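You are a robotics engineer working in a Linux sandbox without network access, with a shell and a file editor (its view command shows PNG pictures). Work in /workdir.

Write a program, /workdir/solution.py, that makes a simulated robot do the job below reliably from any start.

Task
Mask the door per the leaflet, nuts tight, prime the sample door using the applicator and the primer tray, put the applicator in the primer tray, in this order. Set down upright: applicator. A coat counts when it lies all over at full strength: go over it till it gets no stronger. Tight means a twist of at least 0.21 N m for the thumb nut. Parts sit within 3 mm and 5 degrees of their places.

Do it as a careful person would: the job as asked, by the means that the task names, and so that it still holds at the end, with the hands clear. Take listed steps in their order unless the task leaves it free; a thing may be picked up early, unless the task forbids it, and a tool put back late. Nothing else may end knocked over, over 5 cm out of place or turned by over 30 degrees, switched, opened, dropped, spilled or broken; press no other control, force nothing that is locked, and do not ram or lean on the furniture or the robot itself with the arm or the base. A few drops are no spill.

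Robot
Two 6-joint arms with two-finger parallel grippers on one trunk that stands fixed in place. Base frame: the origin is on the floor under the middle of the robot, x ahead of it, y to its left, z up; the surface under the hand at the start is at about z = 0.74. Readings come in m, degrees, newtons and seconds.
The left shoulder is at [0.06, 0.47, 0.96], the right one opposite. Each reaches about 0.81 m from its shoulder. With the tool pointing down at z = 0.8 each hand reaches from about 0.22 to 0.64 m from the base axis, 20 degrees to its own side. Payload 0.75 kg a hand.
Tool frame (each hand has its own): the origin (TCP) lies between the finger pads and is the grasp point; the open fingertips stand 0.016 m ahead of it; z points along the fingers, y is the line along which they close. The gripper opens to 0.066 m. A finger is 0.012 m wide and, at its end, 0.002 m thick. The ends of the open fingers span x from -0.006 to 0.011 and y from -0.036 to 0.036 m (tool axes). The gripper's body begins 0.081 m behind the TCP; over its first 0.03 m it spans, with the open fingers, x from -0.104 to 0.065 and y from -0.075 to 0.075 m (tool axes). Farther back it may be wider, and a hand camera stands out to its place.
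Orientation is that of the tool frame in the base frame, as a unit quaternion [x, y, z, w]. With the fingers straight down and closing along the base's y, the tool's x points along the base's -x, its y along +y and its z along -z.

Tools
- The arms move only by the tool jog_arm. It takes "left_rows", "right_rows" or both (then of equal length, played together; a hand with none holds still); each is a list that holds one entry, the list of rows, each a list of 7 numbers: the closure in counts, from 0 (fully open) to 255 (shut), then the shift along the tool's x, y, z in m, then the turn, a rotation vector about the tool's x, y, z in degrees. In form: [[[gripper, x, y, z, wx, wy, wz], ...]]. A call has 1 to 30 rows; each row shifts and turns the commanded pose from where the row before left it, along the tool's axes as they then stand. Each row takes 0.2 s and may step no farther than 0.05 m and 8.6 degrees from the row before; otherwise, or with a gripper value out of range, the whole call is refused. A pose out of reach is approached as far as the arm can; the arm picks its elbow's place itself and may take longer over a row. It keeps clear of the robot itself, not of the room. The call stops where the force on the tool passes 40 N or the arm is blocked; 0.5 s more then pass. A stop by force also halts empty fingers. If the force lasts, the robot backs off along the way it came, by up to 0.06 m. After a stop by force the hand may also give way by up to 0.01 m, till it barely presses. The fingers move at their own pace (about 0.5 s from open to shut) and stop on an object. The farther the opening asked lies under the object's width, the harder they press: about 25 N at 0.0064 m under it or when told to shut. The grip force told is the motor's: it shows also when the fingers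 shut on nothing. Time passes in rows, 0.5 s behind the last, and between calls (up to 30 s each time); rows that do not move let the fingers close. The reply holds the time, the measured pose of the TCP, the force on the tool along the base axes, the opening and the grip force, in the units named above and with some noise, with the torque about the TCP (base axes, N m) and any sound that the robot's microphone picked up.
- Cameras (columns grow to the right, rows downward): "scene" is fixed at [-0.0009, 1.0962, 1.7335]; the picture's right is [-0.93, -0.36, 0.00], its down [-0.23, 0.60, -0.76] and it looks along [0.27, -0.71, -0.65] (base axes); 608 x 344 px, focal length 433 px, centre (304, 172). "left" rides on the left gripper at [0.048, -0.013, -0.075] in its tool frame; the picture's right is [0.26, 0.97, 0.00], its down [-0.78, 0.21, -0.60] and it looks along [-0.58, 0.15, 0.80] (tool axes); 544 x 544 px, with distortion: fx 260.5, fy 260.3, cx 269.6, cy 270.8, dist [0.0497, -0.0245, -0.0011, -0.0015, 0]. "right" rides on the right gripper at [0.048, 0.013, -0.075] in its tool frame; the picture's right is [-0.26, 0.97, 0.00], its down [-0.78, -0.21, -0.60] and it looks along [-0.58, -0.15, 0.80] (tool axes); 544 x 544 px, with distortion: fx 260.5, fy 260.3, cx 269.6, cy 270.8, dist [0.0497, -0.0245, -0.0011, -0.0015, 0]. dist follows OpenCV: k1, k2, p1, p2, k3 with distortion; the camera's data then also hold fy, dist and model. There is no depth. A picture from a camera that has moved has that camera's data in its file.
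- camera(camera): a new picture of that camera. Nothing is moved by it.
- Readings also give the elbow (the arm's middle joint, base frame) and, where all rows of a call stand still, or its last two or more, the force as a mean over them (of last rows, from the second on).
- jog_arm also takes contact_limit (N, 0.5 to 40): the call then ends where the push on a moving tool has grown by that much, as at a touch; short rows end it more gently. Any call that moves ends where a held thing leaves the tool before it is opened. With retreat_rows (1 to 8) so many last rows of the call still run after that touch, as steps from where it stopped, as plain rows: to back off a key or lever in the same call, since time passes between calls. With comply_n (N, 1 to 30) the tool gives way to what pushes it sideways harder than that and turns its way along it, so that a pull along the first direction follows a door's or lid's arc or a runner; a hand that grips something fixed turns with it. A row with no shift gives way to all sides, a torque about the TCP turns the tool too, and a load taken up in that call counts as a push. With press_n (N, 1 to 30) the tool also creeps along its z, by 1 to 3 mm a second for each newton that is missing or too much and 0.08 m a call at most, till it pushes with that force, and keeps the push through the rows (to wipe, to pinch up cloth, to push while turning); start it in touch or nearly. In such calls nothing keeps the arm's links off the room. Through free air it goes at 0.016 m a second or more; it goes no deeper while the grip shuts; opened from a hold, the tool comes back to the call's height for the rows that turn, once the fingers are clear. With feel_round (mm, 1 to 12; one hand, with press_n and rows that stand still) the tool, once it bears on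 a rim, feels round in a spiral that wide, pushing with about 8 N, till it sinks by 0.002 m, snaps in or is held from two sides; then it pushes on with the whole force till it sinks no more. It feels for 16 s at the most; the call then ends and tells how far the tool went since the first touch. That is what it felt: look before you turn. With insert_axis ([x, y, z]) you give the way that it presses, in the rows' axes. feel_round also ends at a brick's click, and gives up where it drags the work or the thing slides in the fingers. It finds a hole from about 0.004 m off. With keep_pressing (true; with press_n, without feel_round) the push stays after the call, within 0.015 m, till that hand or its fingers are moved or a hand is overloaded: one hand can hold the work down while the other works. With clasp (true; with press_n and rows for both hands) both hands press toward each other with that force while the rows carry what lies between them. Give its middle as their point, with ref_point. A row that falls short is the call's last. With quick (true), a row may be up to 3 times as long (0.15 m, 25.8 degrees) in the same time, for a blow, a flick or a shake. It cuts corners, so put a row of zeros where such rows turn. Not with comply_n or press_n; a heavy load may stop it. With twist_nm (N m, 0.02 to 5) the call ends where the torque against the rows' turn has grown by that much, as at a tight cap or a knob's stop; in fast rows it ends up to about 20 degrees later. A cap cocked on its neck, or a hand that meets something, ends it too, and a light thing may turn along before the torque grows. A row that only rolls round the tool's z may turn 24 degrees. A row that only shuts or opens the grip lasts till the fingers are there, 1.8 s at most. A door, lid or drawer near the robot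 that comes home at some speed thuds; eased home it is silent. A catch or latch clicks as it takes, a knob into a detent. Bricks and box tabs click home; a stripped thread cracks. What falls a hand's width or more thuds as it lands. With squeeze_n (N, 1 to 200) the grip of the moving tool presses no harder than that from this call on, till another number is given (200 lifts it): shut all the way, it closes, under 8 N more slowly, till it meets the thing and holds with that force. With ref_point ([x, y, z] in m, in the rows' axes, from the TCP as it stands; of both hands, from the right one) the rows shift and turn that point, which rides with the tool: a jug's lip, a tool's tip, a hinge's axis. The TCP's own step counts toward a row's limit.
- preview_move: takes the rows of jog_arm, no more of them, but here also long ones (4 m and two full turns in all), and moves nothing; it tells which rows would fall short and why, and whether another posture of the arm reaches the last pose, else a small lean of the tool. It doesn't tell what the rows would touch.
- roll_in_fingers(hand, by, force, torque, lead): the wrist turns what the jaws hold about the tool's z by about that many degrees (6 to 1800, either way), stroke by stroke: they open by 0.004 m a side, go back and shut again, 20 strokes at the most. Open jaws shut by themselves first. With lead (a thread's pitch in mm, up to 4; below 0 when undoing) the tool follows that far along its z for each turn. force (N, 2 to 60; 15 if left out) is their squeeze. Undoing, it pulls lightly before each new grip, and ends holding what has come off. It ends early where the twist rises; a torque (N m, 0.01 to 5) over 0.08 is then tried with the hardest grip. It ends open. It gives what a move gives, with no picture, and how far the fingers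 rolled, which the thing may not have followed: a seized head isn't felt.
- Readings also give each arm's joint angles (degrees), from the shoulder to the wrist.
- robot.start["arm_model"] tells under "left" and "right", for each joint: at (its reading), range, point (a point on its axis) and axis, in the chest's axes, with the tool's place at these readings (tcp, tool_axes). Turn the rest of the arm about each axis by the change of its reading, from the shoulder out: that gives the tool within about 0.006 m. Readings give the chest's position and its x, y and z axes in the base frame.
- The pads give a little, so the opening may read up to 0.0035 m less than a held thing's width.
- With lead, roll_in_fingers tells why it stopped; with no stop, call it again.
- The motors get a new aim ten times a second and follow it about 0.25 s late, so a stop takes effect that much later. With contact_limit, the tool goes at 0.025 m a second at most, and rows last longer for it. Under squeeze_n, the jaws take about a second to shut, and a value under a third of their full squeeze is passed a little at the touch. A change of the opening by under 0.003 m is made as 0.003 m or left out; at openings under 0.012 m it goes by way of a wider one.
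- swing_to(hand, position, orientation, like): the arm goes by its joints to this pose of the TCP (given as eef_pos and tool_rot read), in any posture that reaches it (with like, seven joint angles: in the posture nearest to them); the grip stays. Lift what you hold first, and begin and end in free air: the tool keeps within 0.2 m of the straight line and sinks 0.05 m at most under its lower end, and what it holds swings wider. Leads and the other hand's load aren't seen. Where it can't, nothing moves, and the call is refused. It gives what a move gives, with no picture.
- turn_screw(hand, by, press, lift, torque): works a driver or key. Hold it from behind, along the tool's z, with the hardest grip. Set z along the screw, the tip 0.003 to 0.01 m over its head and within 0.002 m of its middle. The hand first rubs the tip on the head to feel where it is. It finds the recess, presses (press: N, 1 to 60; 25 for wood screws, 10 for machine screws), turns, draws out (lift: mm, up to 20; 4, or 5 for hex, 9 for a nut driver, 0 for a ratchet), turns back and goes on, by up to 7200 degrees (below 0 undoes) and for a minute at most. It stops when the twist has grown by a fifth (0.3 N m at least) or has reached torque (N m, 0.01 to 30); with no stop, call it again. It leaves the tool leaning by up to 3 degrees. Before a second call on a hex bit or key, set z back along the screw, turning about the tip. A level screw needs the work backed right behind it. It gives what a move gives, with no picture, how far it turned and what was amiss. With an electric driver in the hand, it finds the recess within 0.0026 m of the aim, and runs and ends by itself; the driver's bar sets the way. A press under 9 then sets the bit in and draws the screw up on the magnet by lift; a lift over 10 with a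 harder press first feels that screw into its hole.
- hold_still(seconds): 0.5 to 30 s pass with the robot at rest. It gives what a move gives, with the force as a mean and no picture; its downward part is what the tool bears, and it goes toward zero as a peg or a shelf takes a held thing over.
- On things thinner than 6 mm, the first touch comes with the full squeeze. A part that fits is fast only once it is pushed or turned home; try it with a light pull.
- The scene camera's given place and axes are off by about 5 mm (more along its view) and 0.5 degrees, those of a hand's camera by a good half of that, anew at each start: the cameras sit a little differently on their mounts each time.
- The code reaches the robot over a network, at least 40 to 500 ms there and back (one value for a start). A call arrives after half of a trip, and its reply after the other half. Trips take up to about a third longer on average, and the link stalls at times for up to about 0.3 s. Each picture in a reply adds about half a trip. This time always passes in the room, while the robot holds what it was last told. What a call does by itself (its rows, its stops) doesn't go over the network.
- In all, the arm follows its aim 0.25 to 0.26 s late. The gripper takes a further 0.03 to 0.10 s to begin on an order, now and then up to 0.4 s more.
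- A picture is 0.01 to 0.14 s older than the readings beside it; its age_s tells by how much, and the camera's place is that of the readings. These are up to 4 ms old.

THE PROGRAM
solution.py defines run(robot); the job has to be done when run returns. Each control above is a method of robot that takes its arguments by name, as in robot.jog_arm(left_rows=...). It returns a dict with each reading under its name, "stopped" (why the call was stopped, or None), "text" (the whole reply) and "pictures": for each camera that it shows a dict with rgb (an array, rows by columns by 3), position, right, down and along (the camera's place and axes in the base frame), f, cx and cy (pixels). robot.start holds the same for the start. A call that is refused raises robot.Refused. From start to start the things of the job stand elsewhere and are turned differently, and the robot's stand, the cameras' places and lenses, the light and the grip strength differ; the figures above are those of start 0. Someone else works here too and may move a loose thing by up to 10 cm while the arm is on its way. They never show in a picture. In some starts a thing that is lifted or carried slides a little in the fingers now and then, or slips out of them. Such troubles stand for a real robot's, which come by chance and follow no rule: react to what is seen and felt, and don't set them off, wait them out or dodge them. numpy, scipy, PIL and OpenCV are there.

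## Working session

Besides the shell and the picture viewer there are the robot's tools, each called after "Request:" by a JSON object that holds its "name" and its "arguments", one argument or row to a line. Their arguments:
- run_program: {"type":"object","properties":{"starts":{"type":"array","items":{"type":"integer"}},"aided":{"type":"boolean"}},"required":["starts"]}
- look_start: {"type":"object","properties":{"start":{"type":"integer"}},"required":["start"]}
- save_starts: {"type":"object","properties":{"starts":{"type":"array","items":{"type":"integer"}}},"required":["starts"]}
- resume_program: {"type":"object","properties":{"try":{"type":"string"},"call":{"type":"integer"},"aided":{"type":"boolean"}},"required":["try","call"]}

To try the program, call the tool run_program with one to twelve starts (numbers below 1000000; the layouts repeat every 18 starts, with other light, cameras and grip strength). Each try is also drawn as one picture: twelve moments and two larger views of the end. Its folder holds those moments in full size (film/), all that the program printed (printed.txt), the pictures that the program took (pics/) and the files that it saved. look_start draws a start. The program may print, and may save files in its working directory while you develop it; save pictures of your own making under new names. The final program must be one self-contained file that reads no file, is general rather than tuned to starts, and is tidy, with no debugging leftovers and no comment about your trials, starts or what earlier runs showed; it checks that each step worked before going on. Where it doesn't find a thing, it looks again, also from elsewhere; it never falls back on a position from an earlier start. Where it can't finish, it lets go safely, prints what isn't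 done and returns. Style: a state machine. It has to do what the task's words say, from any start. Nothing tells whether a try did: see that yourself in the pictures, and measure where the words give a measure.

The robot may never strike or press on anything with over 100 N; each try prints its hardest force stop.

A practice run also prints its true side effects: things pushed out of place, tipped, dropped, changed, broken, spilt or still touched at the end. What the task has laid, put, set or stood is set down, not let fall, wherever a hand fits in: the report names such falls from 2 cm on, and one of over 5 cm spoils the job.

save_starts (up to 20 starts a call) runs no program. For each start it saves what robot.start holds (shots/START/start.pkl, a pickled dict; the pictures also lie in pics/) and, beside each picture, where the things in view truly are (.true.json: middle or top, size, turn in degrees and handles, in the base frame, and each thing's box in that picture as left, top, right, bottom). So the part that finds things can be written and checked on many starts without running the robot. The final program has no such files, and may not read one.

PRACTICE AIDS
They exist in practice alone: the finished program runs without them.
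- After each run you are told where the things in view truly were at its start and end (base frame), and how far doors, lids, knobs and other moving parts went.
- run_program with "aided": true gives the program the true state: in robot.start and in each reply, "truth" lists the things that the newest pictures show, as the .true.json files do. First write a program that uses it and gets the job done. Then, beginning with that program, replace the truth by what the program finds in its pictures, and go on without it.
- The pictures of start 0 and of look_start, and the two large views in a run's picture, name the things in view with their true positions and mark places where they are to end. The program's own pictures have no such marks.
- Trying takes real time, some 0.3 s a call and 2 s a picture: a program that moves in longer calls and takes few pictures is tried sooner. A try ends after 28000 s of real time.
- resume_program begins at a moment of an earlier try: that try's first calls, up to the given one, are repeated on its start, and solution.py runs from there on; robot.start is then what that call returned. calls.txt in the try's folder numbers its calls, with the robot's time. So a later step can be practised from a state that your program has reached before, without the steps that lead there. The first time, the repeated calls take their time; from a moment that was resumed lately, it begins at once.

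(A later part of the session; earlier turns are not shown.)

```bash
cd /workdir && cp -r src dev/src_v8 && dev/mk2.sh src/[a-g]_*.py dev/y_log.py; python -c "import ast;ast.parse(open('solution.py').read())"; cat dev/show.sh; cat src/a_geo.py src/b_shapes.py src/c_eye.py
```

```text
#!/bin/bash
# compact view of a run's log
cat /workdir/runs/$1/out.txt | grep -v "  miss " | grep -v "  check.*\]" | awk '/stroke z/{ if ($4+0>37.3) next } {print}' | sed 's/(the readings are from after the stop).*//; s/the force on the tool passed its limit at//; s/ -1.00 / /; s/; the commanded pose is now the measured one//' | grep -v "${2:-XXXX}" | cut -c1-170
"""Masks the sample door, tightens the thumb nuts, primes the panel and puts the applicator in the tray.

Lengths are in metres, angles in radians. The work frame has its origin on the table under the middle of
the door, x away from the robot, y to its left and z up.
"""
import contextlib
import copy
import enum
import functools
import itertools

import cv2
import numpy as np
from scipy.optimize import least_squares
from scipy.spatial.transform import Rotation

DEG = np.pi / 180
UP = np.array([0.0, 0.0, 1.0])


class Trouble(Exception):
    """A step did not work out."""


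class Stopped(Trouble):
    """A move was cut short."""


# ---------------------------------------------------------------- geometry

def rot_x(a):
    c, s = np.cos(a), np.sin(a)
    return np.array([[1, 0, 0], [0, c, -s], [0, s, c]])


def rot_y(a):
    c, s = np.cos(a), np.sin(a)
    return np.array([[c, 0, s], [0, 1, 0], [-s, 0, c]])


def rot_z(a):
    c, s = np.cos(a), np.sin(a)
    return np.array([[c, -s, 0], [s, c, 0], [0, 0, 1]])


def frame(rot=np.eye(3), at=(0, 0, 0)):
    pose = np.eye(4)
    pose[:3, :3], pose[:3, 3] = rot, at
    return pose


def inverse(pose):
    return frame(pose[:3, :3].T, -pose[:3, :3].T @ pose[:3, 3])


def apply(pose, points):
    return np.asarray(points) @ pose[:3, :3].T + pose[:3, 3]


def turn_of(vector):
    return cv2.Rodrigues(np.asarray(vector, float))[0]


def vector_of(rot):
    return Rotation.from_matrix(rot).as_rotvec()


def nudged(pose, change):
    """The pose shifted by change[:3] and turned by change[3:] about its own origin, in the outer axes."""
    return frame(turn_of(change[3:]) @ pose[:3, :3], pose[:3, 3] + change[:3])


def change_of(start, end):
    return np.r_[end[:3, 3] - start[:3, 3], vector_of(end[:3, :3] @ start[:3, :3].T)]


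def shifted(pose, by):
    return frame(pose[:3, :3], pose[:3, 3] + by)


def line(start, end, step):
    """Poses along a straight move, a step apart."""
    change = change_of(start, end)
    count = 1 + int(max(np.linalg.norm(change[:3]), 0.15 * np.linalg.norm(change[3:])) / step)
    return [nudged(start, change * k / count) for k in range(1, count + 1)]


def spiral(radii, depths, turns):
    """Shifts that wind round the upright, eight to a turn, from the first radius and depth to the last."""
    part = np.linspace(0, 1, round(8 * turns))
    radius, angle = np.interp(part, (0, 1), radii), 2 * np.pi * turns * part
    return np.c_[radius * np.cos(angle), radius * np.sin(angle), -np.interp(part, (0, 1), depths)]


def unit(vector):
    return vector / np.linalg.norm(vector, axis=-1, keepdims=True)


def pointing(heading, lean=0.0, bank=0.0):
    """Tool axes: fingers down, leaning toward the heading, with the camera on the side they come from."""
    return rot_z(heading) @ rot_y(-lean) @ rot_x(bank) @ np.diag([-1.0, 1.0, -1.0])


# ---------------------------------------------------------------- kinematics, from the shoulder

UPPER_ARM, FOREARM, HAND_LENGTH = np.array([0.0595, 0.0, 0.3]), 0.3, 0.1998
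UPPER_LENGTH, UPPER_BEND = np.linalg.norm(UPPER_ARM), np.arctan2(UPPER_ARM[0], UPPER_ARM[2])
JOINT_LOW = np.array([-120, -95, 28, -160, 14, -165]) * DEG
JOINT_HIGH = np.array([120, 66, 160, 160, 120, 165]) * DEG


def linkage(q):
    """The tool's pose, and a point on and the direction of each joint's axis."""
    r0 = rot_z(q[0])
    r1 = r0 @ rot_y(q[1])
    r2 = r1 @ rot_y(q[2])
    r3 = r2 @ rot_z(q[3])
    r4 = r3 @ rot_y(q[4])
    elbow = r1 @ UPPER_ARM
    wrist = elbow + FOREARM * r2[:, 2]
    points = np.array([np.zeros(3), np.zeros(3), elbow, wrist, wrist, wrist])
    axes = np.array([UP, r0[:, 1], r0[:, 1], r2[:, 2], r3[:, 1], r4[:, 2]])
    return frame(r4 @ rot_z(q[5]), wrist + HAND_LENGTH * r4[:, 2]), points, axes


def forward(q):
    return linkage(q)[0]


def jacobian(q):
    tool, points, axes = linkage(q)
    return np.vstack([np.cross(axes, tool[:3, 3] - points).T, axes.T])


def backward(tool):
    """The joint angles for a pose of the tool, elbow up; None where it is too far."""
    wrist = tool[:3, 3] - HAND_LENGTH * tool[:3, 2]
    span = np.linalg.norm(wrist)
    if not 0.05 < span < UPPER_LENGTH + FOREARM:
        return None
    lift = np.arccos((UPPER_LENGTH ** 2 + span ** 2 - FOREARM ** 2) / (2 * UPPER_LENGTH * span))
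    bend = np.arccos((span ** 2 - UPPER_LENGTH ** 2 - FOREARM ** 2) / (2 * UPPER_LENGTH * FOREARM))
    q0 = np.arctan2(wrist[1], wrist[0])
    q1 = np.arctan2(np.hypot(wrist[0], wrist[1]), wrist[2]) - lift - UPPER_BEND
    q2 = bend + UPPER_BEND
    m = (rot_z(q0) @ rot_y(q1 + q2)).T @ tool[:3, :3]
    return np.array([q0, q1, q2, np.arctan2(m[1, 2], m[0, 2]), np.arccos(np.clip(m[2, 2], -1, 1)),
                     np.arctan2(m[2, 1], -m[2, 0])])


def gravity_load(q):
    """Roughly the torque of the arm's own weight at each joint."""
    tool, points, axes = linkage(q)
    centres = np.array([points[2] / 2, (points[2] + points[3]) / 2, points[3] + 0.08 * tool[:3, 2]])
    carried = np.array([[7.8, 6.9, 7.8]] * 2 + [[0, 6.9, 7.8]] + [[0, 0, 7.8]] * 3)
    lever = carried @ centres - carried.sum(1)[:, None] * points
    return lever[:, 0] * axes[:, 1] - lever[:, 1] * axes[:, 0]
from a_geo import *


# ---------------------------------------------------------------- shapes

def rectangle(length, width, x=0.0, y=0.0):
    return np.array([(-1, -1), (1, -1), (1, 1), (-1, 1)]) * (length / 2, width / 2) + (x, y)


def rounded(length, width, radius):
    turns = (np.arange(4)[:, None] + [0, 0.5, 1] + 2) * np.pi / 2
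    arcs = radius * np.stack([np.cos(turns), np.sin(turns)], -1)
    return (rectangle(length - 2 * radius, width - 2 * radius)[:, None] + arcs).reshape(-1, 2)


def circle(diameter, x=0.0, y=0.0, corners=20):
    a = np.arange(corners) * 2 * np.pi / corners
    return np.c_[np.cos(a), np.sin(a)] * diameter / 2 + (x, y)


def edge(start, end, outward, face_a, face_b):
    """Samples along an edge: place, direction, the side away from the colour, and its two faces' normals."""
    count = max(1, int(np.linalg.norm(end - start) / 0.003))
    places = start + np.outer((np.arange(count) + 0.5) / count, end - start)
    return np.array([(p, unit(end - start), outward, face_a, face_b) for p in places])


def sides(polygon):
    """Each side of a polygon as its ends and its outward normal; a clockwise polygon is a hole."""
    ends = np.c_[polygon, np.zeros(len(polygon))]
    return [(a, b, unit(np.cross(b - a, UP))) for a, b in zip(ends, np.roll(ends, -1, 0))]


def prism_edges(polygon, low, high, upright=True, rounding=0.0):
    """Samples along the edges of an upright prism whose top edges may be rounded."""
    walls = sides(polygon)
    slopes = np.array([(0, 0, 22.5), (22.5, 45, 67.5), (67.5, 90, 90)] if rounding else [(0, 45, 90)]) * DEG
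    found = []
    for (a, b, out), (_, _, before) in zip(walls, walls[-1:] + walls[:-1]):
        for angles in slopes:
            below, normal, above = np.outer(np.cos(angles), out) + np.outer(np.sin(angles), UP)
            rise = high * UP + rounding * (normal - out - UP)
            found.append(edge(a + rise, b + rise, normal, below, above))
        found.append(edge(a + low * UP, b + low * UP, out - UP, out, -UP))
        if upright:
            found.append(edge(a + low * UP, a + (high - rounding) * UP, out + before, out, before))
    return np.concatenate(found)


def flat_edges(polygon, height):
    return np.concatenate([edge(a + height * UP, b + height * UP, out, UP, -UP) for a, b, out in sides(polygon)])


class Shape:
    """A thing of one colour made of upright prisms, each given as polygon, foot and top.

    Holes go through the first prism. Marks are further borders of the colour, lines are steps within it.
    """

    def __init__(self, colour, prisms, holes=(), marks=(), edges=None, lines=None, roundings=(0, 0)):
        self.colour, self.prisms, self.lines = colour, prisms, lines
        self.detail = 8 if holes else 4  # how many pixels off the marks may be sought
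        outer = [prism_edges(*prism, rounding=rounding) for prism, rounding in zip(prisms, roundings)]
        self.solids = [e[:, 0] for e in outer]
        self.edges = np.concatenate(outer) if edges is None else edges
        self.holes = np.array([(x, y, prisms[0][2] - PLATE) for x, y in holes] or [(0, 0, 0)])
        self.marks = [*marks, *(prism_edges(circle(0.009, x, y, 10)[::-1], *prisms[0][1:], False) for x, y in holes)]
        self.face = flat_edges(prisms[0][0], prisms[0][2])[:, 0]
        self.points = np.concatenate([s[::max(1, len(s) // 120)] for s in self.solids])
        self.boxes = [(np.r_[p.min(0), low], np.r_[p.max(0), high]) for p, low, high in prisms]


DOOR_TOP, PANEL_TOP, PLATE = 0.030, 0.024, 0.003
PANEL = np.array([0.090, 0.150])
POST_X, PIN_Y, PIN_TOP, STUD_TOP = 0.108, 0.100, 0.0465, 0.050
DOOR = Shape('wood', [(rectangle(0.180, 0.240), 0.012, DOOR_TOP)],
             edges=flat_edges(rectangle(0.179, 0.239), DOOR_TOP),
             lines=flat_edges(rectangle(*PANEL + 0.0005)[::-1], DOOR_TOP))
END_SHIELD = Shape('blue', [(rectangle(0.244, 0.050), 0.0015, PLATE), (rectangle(0.054, 0.013), PLATE, 0.021)],
                   [(x, 0) for x in (-POST_X, POST_X)])
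HOLE_Y, HANDLE_Y = 0.0245, -0.0205
SIDE_SHIELD = Shape('orange', [(rectangle(0.250, 0.077), 0.0045, 2 * PLATE),
                               (rectangle(0.058, 0.014, 0, HANDLE_Y), 2 * PLATE, 0.022)],
                    [(x, HOLE_Y) for x in (-PIN_Y, 0, PIN_Y)])
NUT = Shape('black', [(circle(0.0277), 0.0175, 0.028), (circle(0.0175), 0.0, 0.0175)],
            marks=[flat_edges(circle(0.0085, corners=12), 0.028)])
PAD = np.array([0.060, 0.040])
APPLICATOR = Shape('green', [(rounded(*PAD, 0.002), 0.010, 0.016), (rounded(0.044, 0.022, 0.004), 0.016, 0.058)],
                   roundings=(0.002, 0.004))
PRIMER, PRIMER_TOP = np.array([0.103, 0.093]), 0.010
TRAY = Shape('black', [(rounded(0.110, 0.100, 0.007), 0.002, 0.018)],
             marks=[prism_edges(rectangle(*PRIMER)[::-1], PRIMER_TOP - 0.0015, 0.018, False)])
from b_shapes import *


# ---------------------------------------------------------------- seeing

def camera_pose(picture):
    u, _, vt = np.linalg.svd(np.c_[picture['right'], picture['down'], picture['along']])
    return frame(u @ vt, picture['position'])


def chroma(rgb):
    """Log ratios of red and of blue to green, and the brightness."""
    level = np.log(cv2.GaussianBlur(rgb.astype(np.float32), (0, 0), 0.8) + 8)
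    return level[..., 0] - level[..., 1], level[..., 2] - level[..., 1], np.exp(level.mean(2)) - 8


def colour_cast(rgb):
    """The chroma and the brightness of the greys in a picture."""
    red, blue, light = chroma(rgb)
    grey = (light > 62) & (light < 227) & (np.hypot(red, blue) < 0.25)
    greys = np.c_[red[grey], blue[grey], light[grey]]
    cast = np.median(greys, 0)
    for _ in range(3):
        cast = np.median(greys[np.linalg.norm(greys[:, :2] - cast[:2], axis=1) < 0.1], 0)
    return cast


def sample(image, pixels, outside=0, mode=cv2.INTER_LINEAR):
    pixels = pixels.astype(np.float32)
    return cv2.remap(image, pixels[..., 0], pixels[..., 1], mode, borderValue=outside)


def grown(mask, size):
    return cv2.dilate(mask.astype(np.uint8), np.ones((size, size), np.uint8)) > 0


class View:
    """A picture freed of lens distortion and colour cast, with its camera's pose in the work frame."""

    def __init__(self, picture, pose, cast):
        self.pose = pose
        self.focal = np.array([picture['f'], picture.get('fy', picture['f'])])
        self.centre = np.array([picture['cx'], picture['cy']])
        matrix = np.array([[self.focal[0], 0, self.centre[0]], [0, self.focal[1], self.centre[1]], [0, 0, 1]])
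        self.size = picture['rgb'].shape[:2]
        maps = cv2.initUndistortRectifyMap(matrix, np.array(picture.get('dist', np.zeros(5)), float), None,
                                           matrix, self.size[::-1], cv2.CV_32FC1)
        self.rgb = cv2.remap(picture['rgb'], *maps, cv2.INTER_CUBIC)
        self.blind = grown(cv2.remap(np.ones(self.size, np.uint8), *maps, cv2.INTER_NEAREST) == 0, 7)
        self.balance = np.float32(np.exp([-cast[0], 0, -cast[1]]))
        red, blue, light = chroma(self.rgb)
        red, blue, warm = red - cast[0], blue - cast[1], red - blue - cast[0] + cast[1]
        wood = (warm > 0.16) & (warm < 0.7) & (blue < -0.1) & (red > -0.03) & (light > 70)
        wood |= (self.rgb[..., :2].min(2) > 240) & (blue < -0.05) & (warm < 0.7)  # overexposed
        if wood.any():
            wood &= light > 0.66 * np.percentile(light[wood], 70)
        plain = np.hypot(red, blue) < 0.3
        value = cv2.GaussianBlur(self.rgb * self.balance, (0, 0), 0.8).max(2)
        lit = np.float32(value > 0.65 * cast[2]) + 0.01
        around = cv2.blur(value * lit, (121, 121)) / cv2.blur(lit, (121, 121))
        gleaming = (red > 0.24) & (blue < -0.1) & (light > 170) | (blue < -0.25) & (self.rgb[..., 0] > 240)
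        mirroring = (red > 0.1) & (value < 0.6 * cast[2])  # black next to a side shield
        self.masks = {'wood': wood,
                      'black': plain & (value < np.maximum(0.78 * around, 0.45 * cast[2])) | mirroring,
                      'orange': (blue < -0.25) & (warm > 0.62) & (red > 0.2) & (light > 35) | gleaming,
                      'blue': (warm < -0.24) & (blue > 0.14) & (light > 45),
                      'green': (red + blue < -0.33) & (red < np.where(light < 120, -0.06, -0.15)) & (light > 30),
                      'pale': plain & (light > 0.8 * cast[2])}
        self.dark = grown(~grown(~plain | (light > 58), 7), 9)

    def past(self, solids):
        """This view, taking what these bodies cover as unseen."""
        view = copy.copy(self)
        view.blind = self.blind | grown(self.cover(solids), 9)
        return view

    def hidden(self, colour):
        """Where a thing of this colour could be without showing."""
        return self.blind if colour in ('black', 'pale') else self.blind & ~self.masks[colour] | self.dark

    def contrast(self, colour, pixels):
        """Is greater at pixels of this colour than at those round it."""
        r, g, b = np.moveaxis(sample(self.rgb, pixels, mode=cv2.INTER_CUBIC) * self.balance, -1, 0)
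        return {'wood': 0.6 * r + 0.4 * g, 'blue': b - r, 'orange': r - b, 'green': g - (r + b) / 2,
                'black': -np.max([r, g, b], 0)}[colour]

    def project(self, points):
        """Pixels and depths of points."""
        seen = (points - self.pose[:3, 3]) @ self.pose[:3, :3]
        return seen[..., :2] / np.maximum(seen[..., 2:], 1e-4) * self.focal + self.centre, seen[..., 2]

    def cover(self, solids):
        """The mask of convex bodies, each given by points on its edges."""
        mask = np.zeros(self.size, np.uint8)
        for solid in solids:
            pixels, depth = self.project(solid)
            pixels = pixels[(depth > 0.004) & (np.abs(pixels).max(1) < 20000)]
            if len(pixels) > 2:
                cv2.fillConvexPoly(mask, cv2.convexHull(np.round(pixels * 8).astype(np.int32)), 1, shift=3)
        return mask > 0

    def outline(self, edges, pose):
        """Of these edge samples, those on the outline: their places, pixels and outward normals."""
        eye = apply(inverse(pose), self.pose[:3, 3]) - edges[:, 0]
        edges = edges[(eye * edges[:, 3]).sum(1) * (eye * edges[:, 4]).sum(1) < 0]
        pixels, depth = self.project(apply(pose, edges[:, 0]))
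        along, outward = (self.project(apply(pose, edges[:, 0] + 1e-4 * edges[:, k]))[0] - pixels for k in (1, 2))
        normals = unit(along[:, ::-1] * (1, -1) + 1e-12)
        normals *= np.sign((normals * outward).sum(1))[:, None]
        inside = (depth > 0.02) & (pixels > 4).all(1) & (pixels < np.array(self.size[::-1]) - 5).all(1)
        return edges[inside, 0], pixels[inside], normals[inside]

    def match(self, shape, pose, reach):
        """Pairs samples of the shape's outline with the nearest edges of its colour.

        Gives the places on the shape, the pixels found, the normals, and how many samples should show.
        """
        def across(pixels, steps):
            return pixels[:, None] + np.asarray(steps, float)[:, None] * normals[:, None]

        places, pixels, normals = self.outline(shape.edges, pose)
        if len(places) and len(shape.solids) > 1:
            body = self.cover([apply(pose, s) for s in shape.solids]).astype(np.float32)
            clear = sample(body, across(pixels, [2.5]))[:, 0] < 0.5
            places, pixels, normals = places[clear], pixels[clear], normals[clear]
        extras = [self.outline(mark, pose) for mark in shape.marks] if reach <= shape.detail else []
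        searched = len(places) + sum(len(e[0]) for e in extras)
        if shape.lines is not None and reach <= 4:
            extras.append(self.outline(shape.lines, pose))
        places, pixels, normals = (np.concatenate(x) for x in zip((places, pixels, normals), *extras))
        if not len(places):
            return places, pixels, normals, 0
        hidden, colour = (m.astype(np.float32) for m in (self.hidden(shape.colour), self.masks[shape.colour]))
        due = (sample(hidden, across(pixels, [-3, 0, 3]), 1).max(1) < 0.01).sum()
        steps = np.arange(-reach - 2, reach + 3.0)
        inside = sample(colour, across(pixels, steps)) > 0.5
        ends = inside[:, :-3] & inside[:, 1:-2] & ~inside[:, 2:-1] & ~inside[:, 3:]
        if shape.colour == 'black':  # it may gleam and its shadow is as dark, so only sharp edges tell
            value = 20 - self.contrast('black', across(pixels, steps))
            rise = value[:, 3:] / value[:, :-3]
            ends = (rise > 1.2) & (rise == cv2.dilate(rise, np.ones((1, 5), np.uint8)))
        distance = np.where(ends, steps[1:-2] + 0.5, 1e3)
        distance = distance[np.arange(len(places)), np.abs(distance).argmin(1)]
        distance[searched:] = np.where(inside[searched:, reach - 1], 0, 1e3)
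        good = distance < 1e3
        pixels = pixels + (good * distance)[:, None] * normals
        good &= sample(hidden, across(pixels, [-3, 0, 3]), 1).max(1) < 0.01
        steps = np.arange(-4, 4.01, 0.25)
        profile = sum(self.contrast(shape.colour, across(pixels + k * normals[:, ::-1] * (1, -1), steps))
                      for k in (-0.8, 0, 0.8)) / 3
        slope = profile[:, :-4] - profile[:, 4:]
        good &= slope.max(1) > 6
        slope = np.maximum(slope - 0.5 * slope.max(1, keepdims=True), 0)
        pixels = pixels + (slope @ steps[2:-2] / (slope.sum(1) + 1e-9))[:, None] * normals
        return places[good], pixels[good], normals[good], due


class Fit:
    """The pose at which a shape's outline lies on the edges of its colour in some views.

    The spread tells how far the guess may be off, along and about the given axes.
    """

    def __init__(self, shape, guess, views, spread, reaches=(16, 8, 4, 3), axes=np.eye(3)):
        self.pose, self.count, self.share = guess, 0, 0.0
        scaled = np.kron(np.eye(2), axes) / spread
        prior = scaled @ scaled.T
        for reach in np.repeat(reaches, 2):
            matches = [view.match(shape, self.pose, reach) for view in views]
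            if sum(len(m[0]) for m in matches) < 8:
                return
            scale = max(0.5, reach / 6)
            for _ in range(4):
                misses, slopes = (np.concatenate(x) for x in zip(*map(self.misfit, views, matches)))
                weighted = slopes.T / (scale ** 2 + misses ** 2)
                self.information = weighted @ slopes
                pull = weighted @ misses + prior @ change_of(guess, self.pose)
                self.pose = nudged(self.pose, -np.linalg.solve(self.information + prior, pull))
        self.count = int((np.abs(misses) < 1.2).sum())
        self.share = self.count / max(1, sum(m[3] for m in matches))

    @property
    def sound(self):
        return self.count >= 12 and self.share > 0.35

    def misfit(self, view, match):
        places, found, normals, _ = match
        points = apply(self.pose, places)
        pixels, depth = view.project(points)
        pull = np.c_[normals * view.focal, -((pixels - view.centre) * normals).sum(1)] / depth[:, None]
        pull = pull @ view.pose[:3, :3].T
        return ((pixels - found) * normals).sum(1), np.c_[pull, np.cross(points - self.pose[:3, 3], pull)]


def evidence(views, colour, height, low, high, cell):
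    """A map of a level plane: up to 1 where the views show the colour, down to -1 where they show another."""
    grid = np.stack(np.meshgrid(*(np.arange(a, b, cell) for a, b in zip(low, high)), [height], indexing='ij'), -1)
    votes, voters = np.zeros((2,) + grid.shape[:2], np.float32)
    for view in views:
        pixels, depth = view.project(grid[:, :, 0])
        seen = (depth > 0.03) & (sample(view.hidden(colour).astype(np.float32), pixels, 1) < 0.5)
        votes += seen * (2 * sample(view.masks[colour].astype(np.float32), pixels) - 1)
        voters += seen
    return votes / np.maximum(voters, 1)


def best_places(views, colour, polygon, height, low, high, yaws, count, cell=0.003):
    """Where on a level plane the colour best fills the polygon and ends at its rim: scores and poses."""
    chart = evidence(views, colour, height, low, high, cell)
    half = int(np.linalg.norm(polygon, axis=1).max() / cell) + 5
    scores = []
    for yaw in yaws:
        inner = np.zeros((2 * half + 1,) * 2, np.uint8)
        corners = polygon @ rot_z(yaw)[:2, :2].T / cell + half
        cv2.fillConvexPoly(inner, np.round(corners[:, ::-1] * 8).astype(np.int32), 1, shift=3)
        rim = grown(inner, 7) & ~grown(inner, 3)
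        pattern = 0.65 * inner / inner.sum() - 0.35 * rim / rim.sum()
        scores.append(cv2.filter2D(chart, -1, pattern.astype(np.float32), borderType=cv2.BORDER_CONSTANT))
    best, turn = np.max(scores, 0), np.argmax(scores, 0)
    found = []
    for _ in range(count):
        i, j = np.unravel_index(best.argmax(), best.shape)
        found.append((best[i, j], frame(rot_z(yaws[turn[i, j]]), (low[0] + i * cell, low[1] + j * cell, 0))))
        cv2.circle(best, (int(j), int(i)), int(0.7 * np.ptp(polygon, axis=0).min() / cell), -1.0, -1)
    return found
```

Request:
{"name": "run_program", "arguments": {
  "starts": [138,139,140,141,142,143,144,145,146,147,148,149]
}}

```text
start 138: the program ran to its end; ended at 1133 s after 449 calls; force stops 0; side effects: none; picture: runs/042_start138/film.png
truly, at the start (base frame, m): end shield middle [0.459, 0.318, 0.75], turned -94.0 degrees; side shield middle [0.477, 0.415, 0.751], turned 4.0 degrees; end shield middle [0.448, -0.094, 0.75], turned -90.0 degrees; side shield middle [0.496, 0.605, 0.751], turned 50.0 degrees; thumb nut middle [0.274, 0.035, 0.754], turned -19.0 degrees; thumb nut middle [0.327, -0.023, 0.754], turned -165.0 degrees; applicator middle [0.352, -0.206, 0.769], turned 38.0 degrees; sample door middle [0.445, 0.13, 0.761], turned -90.0 degrees; primer tray middle [0.431, -0.313, 0.749], turned 91.0 degrees; mask tray top [0.431, -0.313, 0.744], turned 91.0 degrees
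truly, at the end (base frame, m): end shield middle [0.444, 0.23, 0.781], turned -90.0 degrees; side shield middle [0.361, 0.129, 0.781], turned 90.0 degrees; end shield middle [0.445, 0.03, 0.781], turned -90.0 degrees; side shield middle [0.528, 0.13, 0.781], turned -90.0 degrees; thumb nut middle [0.553, 0.13, 0.79], turned 73.0 degrees; thumb nut middle [0.337, 0.13, 0.79], turned 114.0 degrees; applicator middle [0.433, -0.313, 0.779], turned 106.0 degrees; sample door middle [0.445, 0.13, 0.761], turned -90.0 degrees; primer tray middle [0.432, -0.313, 0.749], turned 91.0 degrees; mask tray top [0.432, -0.313, 0.744], turned 91.0 degrees
the far thumb nut is down and resists with 0.22 N m
the near thumb nut is down and resists with 0.21 N m

start 139: the program ran to its end; ended at 409 s after 163 calls; force stops 0; side effects: none; picture: runs/042_start139/film.png
truly, at the start (base frame, m): end shield middle [0.434, 0.273, 0.75], turned 81.0 degrees; side shield middle [0.414, 0.38, 0.751], turned -2.0 degrees; end shield middle [0.428, -0.134, 0.75], turned -96.0 degrees; side shield middle [0.403, 0.553, 0.751], turned -34.0 degrees; thumb nut middle [0.27, -0.325, 0.754], turned 170.0 degrees; thumb nut middle [0.534, -0.212, 0.754], turned -130.0 degrees; applicator middle [0.544, -0.316, 0.769], turned 135.0 degrees; sample door middle [0.445, 0.08, 0.761], turned -90.0 degrees; primer tray middle [0.407, -0.361, 0.749], turned 106.0 degrees; mask tray top [0.407, -0.361, 0.744], turned 106.0 degrees; leaflet middle [0.715, 0.092, 0.873], turned -81.0 degrees
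truly, at the end (base frame, m): end shield middle [0.434, 0.273, 0.75], turned 81.0 degrees; side shield middle [0.414, 0.38, 0.751], turned -2.0 degrees; end shield middle [0.428, -0.134, 0.75], turned -96.0 degrees; side shield middle [0.403, 0.553, 0.751], turned -34.0 degrees; thumb nut middle [0.27, -0.325, 0.754], turned 170.0 degrees; thumb nut middle [0.534, -0.212, 0.754], turned -130.0 degrees; applicator middle [0.544, -0.316, 0.769], turned 135.0 degrees; sample door middle [0.445, 0.08, 0.761], turned -90.0 degrees; primer tray middle [0.407, -0.361, 0.749], turned 106.0 degrees; mask tray top [0.407, -0.361, 0.744], turned 106.0 degrees
calibrate: the right hand has not seen the door often enough
calibrate: the right hand has not seen the door often enough
calibrate: the right hand has not seen the door often enough
calibrate: the right hand has not seen the door often enough
calibrate: the right hand has not seen the door often enough
calibrate: the right hand has not seen the door often enough
not done: putting on the left end shield
not done: putting on the right end shield
not done: putting on the far side shield
not done: putting on the near side shield
not done: putting on the far thumb nut
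not done: putting on the near thumb nut
not done: tightening the far thumb nut
not done: tightening the near thumb nut
not done: priming the door
not done: putting the applicator in the tray

start 140: the program ran to its end; ended at 1360 s after 510 calls; force stops 0; side effects: none; picture: runs/042_start140/film.png
truly, at the start (base frame, m): end shield middle [0.415, 0.309, 0.75], turned -88.0 degrees; side shield middle [0.423, 0.408, 0.751], turned 2.0 degrees; end shield middle [0.506, -0.125, 0.75], turned -93.0 degrees; side shield middle [0.477, 0.595, 0.751], turned -57.0 degrees; thumb nut middle [0.467, -0.269, 0.754], turned 73.0 degrees; thumb nut middle [0.472, -0.359, 0.754], turned 159.0 degrees; applicator middle [0.308, -0.162, 0.769], turned -87.0 degrees; sample door middle [0.445, 0.13, 0.761], turned -90.0 degrees; primer tray middle [0.625, -0.27, 0.749], turned -79.0 degrees; mask tray top [0.625, -0.27, 0.744], turned -79.0 degrees
truly, at the end (base frame, m): end shield middle [0.444, 0.23, 0.781], turned -90.0 degrees; side shield middle [0.362, 0.129, 0.781], turned 90.0 degrees; end shield middle [0.446, 0.03, 0.781], turned -90.0 degrees; side shield middle [0.529, 0.129, 0.781], turned -90.0 degrees; thumb nut middle [0.553, 0.13, 0.79], turned 57.0 degrees; thumb nut middle [0.337, 0.13, 0.79], turned 64.0 degrees; applicator middle [0.631, -0.268, 0.779], turned 161.0 degrees; sample door middle [0.445, 0.13, 0.761], turned -90.0 degrees; primer tray middle [0.625, -0.27, 0.749], turned -79.0 degrees; mask tray top [0.625, -0.27, 0.744], turned -79.0 degrees
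the far thumb nut is down and resists with 0.44 N m
the near thumb nut is down and resists with 0.21 N m

start 141: the program ran to its end; ended at 1163 s after 428 calls; force stops 0; side effects: none; picture: runs/042_start141/film.png
truly, at the start (base frame, m): end shield middle [0.401, 0.278, 0.75], turned -89.0 degrees; side shield middle [0.367, 0.363, 0.751], turned -2.0 degrees; end shield middle [0.424, -0.203, 0.75], turned 2.0 degrees; side shield middle [0.456, 0.532, 0.751], turned 21.0 degrees; thumb nut middle [0.32, -0.265, 0.754], turned -144.0 degrees; thumb nut middle [0.344, -0.195, 0.754], turned -19.0 degrees; applicator middle [0.32, -0.406, 0.769], turned 94.0 degrees; sample door middle [0.395, 0.08, 0.761], turned -90.0 degrees; primer tray middle [0.552, -0.225, 0.749], turned 170.0 degrees; mask tray top [0.552, -0.225, 0.744], turned 170.0 degrees
truly, at the end (base frame, m): end shield middle [0.395, 0.179, 0.781], turned -90.0 degrees; side shield middle [0.312, 0.079, 0.781], turned 90.0 degrees; end shield middle [0.396, -0.02, 0.781], turned 90.0 degrees; side shield middle [0.479, 0.079, 0.781], turned -90.0 degrees; thumb nut middle [0.287, 0.08, 0.79], turned 9.0 degrees; thumb nut middle [0.503, 0.08, 0.79], turned 33.0 degrees; applicator middle [0.554, -0.224, 0.779], turned -99.0 degrees; sample door middle [0.395, 0.08, 0.761], turned -90.0 degrees; primer tray middle [0.552, -0.225, 0.749], turned 170.0 degrees; mask tray top [0.552, -0.225, 0.744], turned 170.0 degrees
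the far thumb nut is down and resists with 0.31 N m
the near thumb nut is down and resists with 0.35 N m

start 142: the program ran to its end; ended at 1549 s after 542 calls; force stops 0; side effects: none; picture: runs/042_start142/film.png
truly, at the start (base frame, m): end shield middle [0.378, 0.206, 0.75], turned 97.0 degrees; side shield middle [0.426, 0.313, 0.751], turned 4.0 degrees; end shield middle [0.425, -0.162, 0.75], turned -84.0 degrees; side shield middle [0.392, 0.498, 0.751], turned 47.0 degrees; thumb nut middle [0.388, -0.273, 0.754], turned 26.0 degrees; thumb nut middle [0.348, -0.398, 0.754], turned 168.0 degrees; applicator middle [0.24, -0.157, 0.769], turned -26.0 degrees; sample door middle [0.395, 0.03, 0.761], turned -90.0 degrees; primer tray middle [0.499, -0.288, 0.749], turned -117.0 degrees; mask tray top [0.499, -0.288, 0.744], turned -117.0 degrees; leaflet middle [0.694, 0.044, 0.873], turned -96.0 degrees
truly, at the end (base frame, m): end shield middle [0.395, 0.13, 0.781], turned 90.0 degrees; side shield middle [0.312, 0.029, 0.781], turned 90.0 degrees; end shield middle [0.395, -0.07, 0.781], turned -90.0 degrees; side shield middle [0.479, 0.03, 0.781], turned -90.0 degrees; thumb nut middle [0.503, 0.03, 0.79], turned 84.0 degrees; thumb nut middle [0.287, 0.03, 0.79], turned 35.0 degrees; applicator middle [0.502, -0.286, 0.779], turned -87.0 degrees; sample door middle [0.395, 0.03, 0.761], turned -90.0 degrees; primer tray middle [0.499, -0.288, 0.749], turned -117.0 degrees; mask tray top [0.499, -0.288, 0.744], turned -117.0 degrees
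mount: the end shield is not where it was
mount: the left arm was stopped: stopped in row 30 (left hand): the held thing left the tool; the commanded pose is now the measured one
the far thumb nut is down and resists with 0.21 N m
the near thumb nut is down and resists with 0.36 N m

start 143: the program ran to its end; ended at 1312 s after 506 calls; force stops 0; side effects: none; picture: runs/042_start143/film.png
truly, at the start (base frame, m): end shield middle [0.516, 0.278, 0.75], turned -94.0 degrees; side shield middle [0.471, 0.368, 0.751], turned 2.0 degrees; end shield middle [0.49, -0.115, 0.75], turned -93.0 degrees; side shield middle [0.476, 0.553, 0.751], turned -54.0 degrees; thumb nut middle [0.302, 0.048, 0.754], turned -104.0 degrees; thumb nut middle [0.525, -0.398, 0.754], turned 11.0 degrees; applicator middle [0.325, -0.204, 0.769], turned 77.0 degrees; sample door middle [0.495, 0.08, 0.761], turned -90.0 degrees; primer tray middle [0.625, -0.232, 0.749], turned -90.0 degrees; mask tray top [0.625, -0.232, 0.744], turned -90.0 degrees
truly, at the end (base frame, m): end shield middle [0.494, 0.18, 0.781], turned -90.0 degrees; side shield middle [0.412, 0.079, 0.781], turned 90.0 degrees; end shield middle [0.495, -0.02, 0.781], turned -90.0 degrees; side shield middle [0.579, 0.079, 0.781], turned -90.0 degrees; thumb nut middle [0.603, 0.08, 0.79], turned -64.0 degrees; thumb nut middle [0.387, 0.08, 0.79], turned -32.0 degrees; applicator middle [0.628, -0.232, 0.779], turned 165.0 degrees; sample door middle [0.495, 0.08, 0.761], turned -90.0 degrees; primer tray middle [0.625, -0.232, 0.749], turned -90.0 degrees; mask tray top [0.625, -0.232, 0.744], turned -90.0 degrees
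the far thumb nut is down and resists with 0.26 N m
the near thumb nut is down and resists with 0.22 N m

start 144: the program ran to its end; ended at 1525 s after 615 calls; force stops 0; side effects: none; picture: runs/042_start144/film.png
truly, at the start (base frame, m): end shield middle [0.543, 0.163, 0.75], turned -96.0 degrees; side shield middle [0.487, 0.269, 0.751], turned 2.0 degrees; end shield middle [0.571, -0.238, 0.75], turned 97.0 degrees; side shield middle [0.445, 0.459, 0.751], turned 103.0 degrees; thumb nut middle [0.608, -0.453, 0.754], turned -11.0 degrees; thumb nut middle [0.522, -0.396, 0.754], turned -41.0 degrees; applicator middle [0.334, -0.049, 0.769], turned 97.0 degrees; sample door middle [0.495, -0.02, 0.761], turned -90.0 degrees; primer tray middle [0.356, -0.283, 0.749], turned 86.0 degrees; mask tray top [0.356, -0.283, 0.744], turned 86.0 degrees
truly, at the end (base frame, m): end shield middle [0.496, 0.079, 0.781], turned -90.0 degrees; side shield middle [0.579, -0.02, 0.781], turned -90.0 degrees; end shield middle [0.494, -0.12, 0.781], turned 90.0 degrees; side shield middle [0.412, -0.021, 0.781], turned 90.0 degrees; thumb nut middle [0.387, -0.02, 0.79], turned -39.0 degrees; thumb nut middle [0.603, -0.02, 0.79], turned 17.0 degrees; applicator middle [0.361, -0.285, 0.779], turned 42.0 degrees; sample door middle [0.495, -0.02, 0.761], turned -90.0 degrees; primer tray middle [0.357, -0.283, 0.749], turned 86.0 degrees; mask tray top [0.357, -0.283, 0.744], turned 86.0 degrees
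mount: the fingers have missed the end shield
the far thumb nut is down and resists with 0.44 N m
the near thumb nut is down and resists with 0.34 N m

start 145: the program ran to its end; ended at 1257 s after 498 calls; force stops 1, the hardest at 40 N; side effects: none; picture: runs/042_start145/film.png
truly, at the start (base frame, m): end shield middle [0.547, 0.367, 0.75], turned -91.0 degrees; side shield middle [0.469, 0.464, 0.751], turned -4.0 degrees; end shield middle [0.375, -0.112, 0.75], turned -174.0 degrees; side shield middle [0.453, 0.617, 0.751], turned 155.0 degrees; thumb nut middle [0.492, -0.307, 0.754], turned 23.0 degrees; thumb nut middle [0.29, -0.154, 0.754], turned -74.0 degrees; applicator middle [0.341, -0.295, 0.769], turned -69.0 degrees; sample door middle [0.445, 0.18, 0.761], turned -90.0 degrees; primer tray middle [0.515, -0.064, 0.749], turned 27.0 degrees; mask tray top [0.515, -0.064, 0.744], turned 27.0 degrees
truly, at the end (base frame, m): end shield middle [0.445, 0.279, 0.781], turned -90.0 degrees; side shield middle [0.362, 0.18, 0.781], turned 90.0 degrees; end shield middle [0.446, 0.079, 0.781], turned -90.0 degrees; side shield middle [0.529, 0.179, 0.781], turned -90.0 degrees; thumb nut middle [0.337, 0.18, 0.79], turned 85.0 degrees; thumb nut middle [0.553, 0.18, 0.79], turned -6.0 degrees; applicator middle [0.516, -0.067, 0.779], turned -48.0 degrees; sample door middle [0.445, 0.18, 0.761], turned -90.0 degrees; primer tray middle [0.515, -0.064, 0.749], turned 27.0 degrees; mask tray top [0.515, -0.064, 0.744], turned 27.0 degrees
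the far thumb nut is down and resists with 0.22 N m
the near thumb nut is down and resists with 0.31 N m

start 146: the program ran to its end; ended at 1309 s after 485 calls; force stops 0; side effects: none; picture: runs/042_start146/film.png
truly, at the start (base frame, m): end shield middle [0.425, 0.319, 0.75], turned -92.0 degrees; side shield middle [0.384, 0.418, 0.751], turned -1.0 degrees; end shield middle [0.348, -0.057, 0.75], turned -80.0 degrees; side shield middle [0.382, 0.622, 0.751], turned 29.0 degrees; thumb nut middle [0.386, -0.304, 0.754], turned -116.0 degrees; thumb nut middle [0.668, -0.171, 0.754], turned -67.0 degrees; applicator middle [0.28, -0.173, 0.769], turned 23.0 degrees; sample door middle [0.395, 0.13, 0.761], turned -90.0 degrees; primer tray middle [0.485, -0.185, 0.749], turned -90.0 degrees; mask tray top [0.485, -0.185, 0.744], turned -90.0 degrees; leaflet middle [0.689, 0.13, 0.873], turned -95.0 degrees
truly, at the end (base frame, m): end shield middle [0.395, 0.229, 0.781], turned -90.0 degrees; side shield middle [0.312, 0.129, 0.781], turned 90.0 degrees; end shield middle [0.396, 0.029, 0.781], turned -90.0 degrees; side shield middle [0.479, 0.13, 0.781], turned -90.0 degrees; thumb nut middle [0.503, 0.13, 0.79], turned -156.0 degrees; thumb nut middle [0.287, 0.13, 0.79], turned -45.0 degrees; applicator middle [0.489, -0.184, 0.779], turned 150.0 degrees; sample door middle [0.395, 0.13, 0.761], turned -90.0 degrees; primer tray middle [0.485, -0.185, 0.749], turned -90.0 degrees
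the far thumb nut is down and resists with 0.40 N m
the near thumb nut is down and resists with 0.28 N m

start 147: the program ran to its end; ended at 1710 s after 569 calls; force stops 0; side effects: none; picture: runs/042_start147/film.png
truly, at the start (base frame, m): end shield middle [0.561, 0.268, 0.75], turned 95.0 degrees; side shield middle [0.525, 0.371, 0.751], turned 0.0 degrees; end shield middle [0.495, -0.115, 0.75], turned -90.0 degrees; side shield middle [0.465, 0.571, 0.751], turned 27.0 degrees; thumb nut middle [0.433, -0.403, 0.754], turned 98.0 degrees; thumb nut middle [0.469, -0.203, 0.754], turned -98.0 degrees; applicator middle [0.51, -0.443, 0.769], turned -83.0 degrees; sample door middle [0.495, 0.08, 0.761], turned -90.0 degrees; primer tray middle [0.712, -0.198, 0.749], turned 101.0 degrees; mask tray top [0.712, -0.198, 0.744], turned 101.0 degrees
truly, at the end (base frame, m): end shield middle [0.495, 0.18, 0.781], turned 90.0 degrees; side shield middle [0.411, 0.08, 0.781], turned 90.0 degrees; end shield middle [0.494, -0.02, 0.781], turned -90.0 degrees; side shield middle [0.578, 0.08, 0.781], turned -90.0 degrees; thumb nut middle [0.387, 0.08, 0.79], turned 144.0 degrees; thumb nut middle [0.603, 0.08, 0.79], turned 23.0 degrees; applicator middle [0.716, -0.198, 0.779], turned 42.0 degrees; sample door middle [0.495, 0.08, 0.761], turned -90.0 degrees; primer tray middle [0.712, -0.198, 0.749], turned 101.0 degrees; mask tray top [0.712, -0.198, 0.744], turned 101.0 degrees
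the far thumb nut is down and resists with 0.33 N m
the near thumb nut is down and resists with 0.27 N m

start 148: the program ran to its end; ended at 1534 s after 509 calls; force stops 0; side effects: none; picture: runs/042_start148/film.png
truly, at the start (base frame, m): end shield middle [0.412, 0.353, 0.75], turned -88.0 degrees; side shield middle [0.575, 0.448, 0.751], turned -3.0 degrees; end shield middle [0.434, -0.033, 0.75], turned -91.0 degrees; side shield middle [0.436, 0.632, 0.751], turned -39.0 degrees; thumb nut middle [0.419, -0.12, 0.754], turned -175.0 degrees; thumb nut middle [0.284, 0.093, 0.754], turned -22.0 degrees; applicator middle [0.448, -0.364, 0.769], turned 130.0 degrees; sample door middle [0.445, 0.13, 0.761], turned -90.0 degrees; primer tray middle [0.458, -0.229, 0.749], turned 174.0 degrees; mask tray top [0.458, -0.229, 0.744], turned 174.0 degrees
truly, at the end (base frame, m): end shield middle [0.445, 0.23, 0.781], turned -90.0 degrees; side shield middle [0.529, 0.13, 0.781], turned -90.0 degrees; end shield middle [0.444, 0.03, 0.781], turned -90.0 degrees; side shield middle [0.362, 0.129, 0.781], turned 90.0 degrees; thumb nut middle [0.337, 0.13, 0.79], turned -138.0 degrees; thumb nut middle [0.553, 0.13, 0.79], turned 55.0 degrees; applicator middle [0.463, -0.226, 0.779], turned -81.0 degrees; sample door middle [0.445, 0.13, 0.761], turned -90.0 degrees; primer tray middle [0.459, -0.229, 0.749], turned 174.0 degrees; mask tray top [0.459, -0.229, 0.744], turned 174.0 degrees
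the far thumb nut is down and resists with 0.34 N m
the near thumb nut is down and resists with 0.42 N m
stow: the applicator is not where it was

start 149: the program ran to its end; ended at 1272 s after 504 calls; force stops 1, the hardest at 40 N; side effects: none; picture: runs/042_start149/film.png
truly, at the start (base frame, m): end shield middle [0.453, 0.376, 0.75], turned -91.0 degrees; side shield middle [0.464, 0.466, 0.751], turned -3.0 degrees; end shield middle [0.461, -0.054, 0.75], turned -68.0 degrees; side shield middle [0.543, 0.618, 0.751], turned 11.0 degrees; thumb nut middle [0.303, -0.249, 0.754], turned -176.0 degrees; thumb nut middle [0.456, -0.168, 0.754], turned -111.0 degrees; applicator middle [0.29, 0.005, 0.769], turned -81.0 degrees; sample door middle [0.445, 0.18, 0.761], turned -90.0 degrees; primer tray middle [0.421, -0.289, 0.749], turned -142.0 degrees; mask tray top [0.421, -0.289, 0.744], turned -142.0 degrees
truly, at the end (base frame, m): end shield middle [0.445, 0.28, 0.781], turned -90.0 degrees; side shield middle [0.362, 0.179, 0.781], turned 90.0 degrees; end shield middle [0.444, 0.08, 0.781], turned 90.0 degrees; side shield middle [0.528, 0.18, 0.781], turned -90.0 degrees; thumb nut middle [0.337, 0.18, 0.79], turned 65.0 degrees; thumb nut middle [0.553, 0.18, 0.79], turned 10.0 degrees; applicator middle [0.423, -0.286, 0.779], turned -83.0 degrees; sample door middle [0.445, 0.18, 0.761], turned -90.0 degrees; primer tray middle [0.421, -0.289, 0.749], turned -142.0 degrees; mask tray top [0.421, -0.289, 0.744], turned -142.0 degrees
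the far thumb nut is down and resists with 0.30 N m
the near thumb nut is down and resists with 0.24 N m
```

```bash
cd /workdir; cat runs/042_start139/out.txt | head -30; ls runs/042_start139/ runs/042_start139/pics | head -50; cat dev/t57.py; cat mont.py
```

```text
   0 == CALIBRATE real 0 cpu 1 sim 0
  55 !! calibrate: the right hand has not seen the door often enough
  55 == RECOVER real 148 cpu 15 sim 131
  55 == CALIBRATE real 148 cpu 15 sim 131
  77 !! calibrate: the right hand has not seen the door often enough
  77 == RECOVER real 210 cpu 20 sim 193
  77 == CALIBRATE real 210 cpu 20 sim 193
  99 !! calibrate: the right hand has not seen the door often enough
  99 == RECOVER real 275 cpu 25 sim 251
  99 == CALIBRATE real 275 cpu 25 sim 251
 120 !! calibrate: the right hand has not seen the door often enough
 120 == RECOVER real 328 cpu 28 sim 302
 120 == CALIBRATE real 328 cpu 28 sim 302
 141 !! calibrate: the right hand has not seen the door often enough
 141 == RECOVER real 382 cpu 32 sim 356
 141 == CALIBRATE real 382 cpu 32 sim 356
 162 !! calibrate: the right hand has not seen the door often enough
 162 == GIVE_UP real 429 cpu 37 sim 403
 162 == FINISH real 429 cpu 37 sim 403
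 163 !! not done: putting on the left end shield
 163 !! not done: putting on the right end shield
 163 !! not done: putting on the far side shield
 163 !! not done: putting on the near side shield
 163 !! not done: putting on the far thumb nut
 163 !! not done: putting on the near thumb nut
 163 !! not done: tightening the far thumb nut
 163 !! not done: tightening the near thumb nut
 163 !! not done: priming the door
 163 !! not done: putting the applicator in the tray
 163 == END real 433 cpu 37 sim 409
runs/042_start139/:
calls.txt
film
film.png
log.pkl
out.txt
pics
printed.txt
rep.pkl
solution.py

runs/042_start139/pics:
000_left.json
000_left.png
000_right.json
000_right.png
000_scene.json
000_scene.png
006_left.json
006_left.png
008_left.json
008_left.png
011_left.json
011_left.png
014_left.json
014_left.png
016_left.json
016_left.png
019_left.json
019_left.png
022_left.json
022_left.png
024_left.json
024_left.png
027_left.json
027_left.png
030_left.json
030_left.png
033_left.json
033_left.png
035_left.json
035_left.png
038_left.json
038_left.png
040_left.json
040_left.png
043_left.json
043_left.png
045_left.json
045_left.png
from util import *
from g_job import *
import re,multiprocessing as mp
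cv2.setNumThreads(1)
def one(run):
    L=pickle.load(open(run+'/log.pkl','rb')); txt=open(run+'/out.txt').read()
    m=re.search(r'(\d+) stock complete True (.*)',txt); n=int(m[1])
    c=Cell.__new__(Cell); c.views=[unpack(d) for d in L if d.get('stock')==n]; c.things=[]; c.handled=set()
    c.fixed=fixed_boxes(frame(at=(-2,0,0))); c.leaflet=leaflet_boxes(c.views)
    ok=c.take_stock()
    old=np.array(re.findall(r'(-?\d+) (-?\d+) (-?\d+) (-?\d+) tilt',m[2]),float)
    out=[]
    for t in c.things:
        p=t.pose[:3,3]*1000; k=np.linalg.norm(old[:,:2]-p[:2],axis=1).argmin(); y=np.arctan2(t.pose[1,0],t.pose[0,0])/DEG; per=t.kind.period/DEG
        dy=(y-old[k,3]+per/2)%per-per/2 if per else 0
        if np.linalg.norm(old[k,:3]-p)>3.5 or abs(dy)>3: out.append((t.kind.name,p,y,old[k]))
    return run[8:],ok,out
if __name__=='__main__':
    for r in mp.Pool(2).imap(one,sorted(glob.glob('../runs/03[47]_*'))): print(*r,flush=True)
import sys, cv2, numpy as np, glob, os
def mont(files, out, cols=3, scale=1.0, flip=True):
    ims=[]
    for f in files:
        im=cv2.imread(f) if isinstance(f,str) else f
        if flip and im.shape[0]==im.shape[1]: im=im[::-1,::-1].copy()
        if scale!=1: im=cv2.resize(im,None,fx=scale,fy=scale,interpolation=cv2.INTER_CUBIC if scale>1 else cv2.INTER_AREA)
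        if isinstance(f,str): cv2.putText(im,os.path.basename(f),(5,20),0,0.6,(0,0,255),2)
        ims.append(im)
    H=max(i.shape[0] for i in ims); W=max(i.shape[1] for i in ims)
    rows=(len(ims)+cols-1)//cols
    o=np.zeros((rows*H,cols*W,3),np.uint8)
    for k,im in enumerate(ims):
        o[k//cols*H:k//cols*H+im.shape[0],k%cols*W:k%cols*W+im.shape[1]]=im
    cv2.imwrite(out,o)
if __name__=='__main__':
    out,cols,scale=sys.argv[1],int(sys.argv[2]),float(sys.argv[3])
    mont(sys.argv[4:],out,cols,scale)
```

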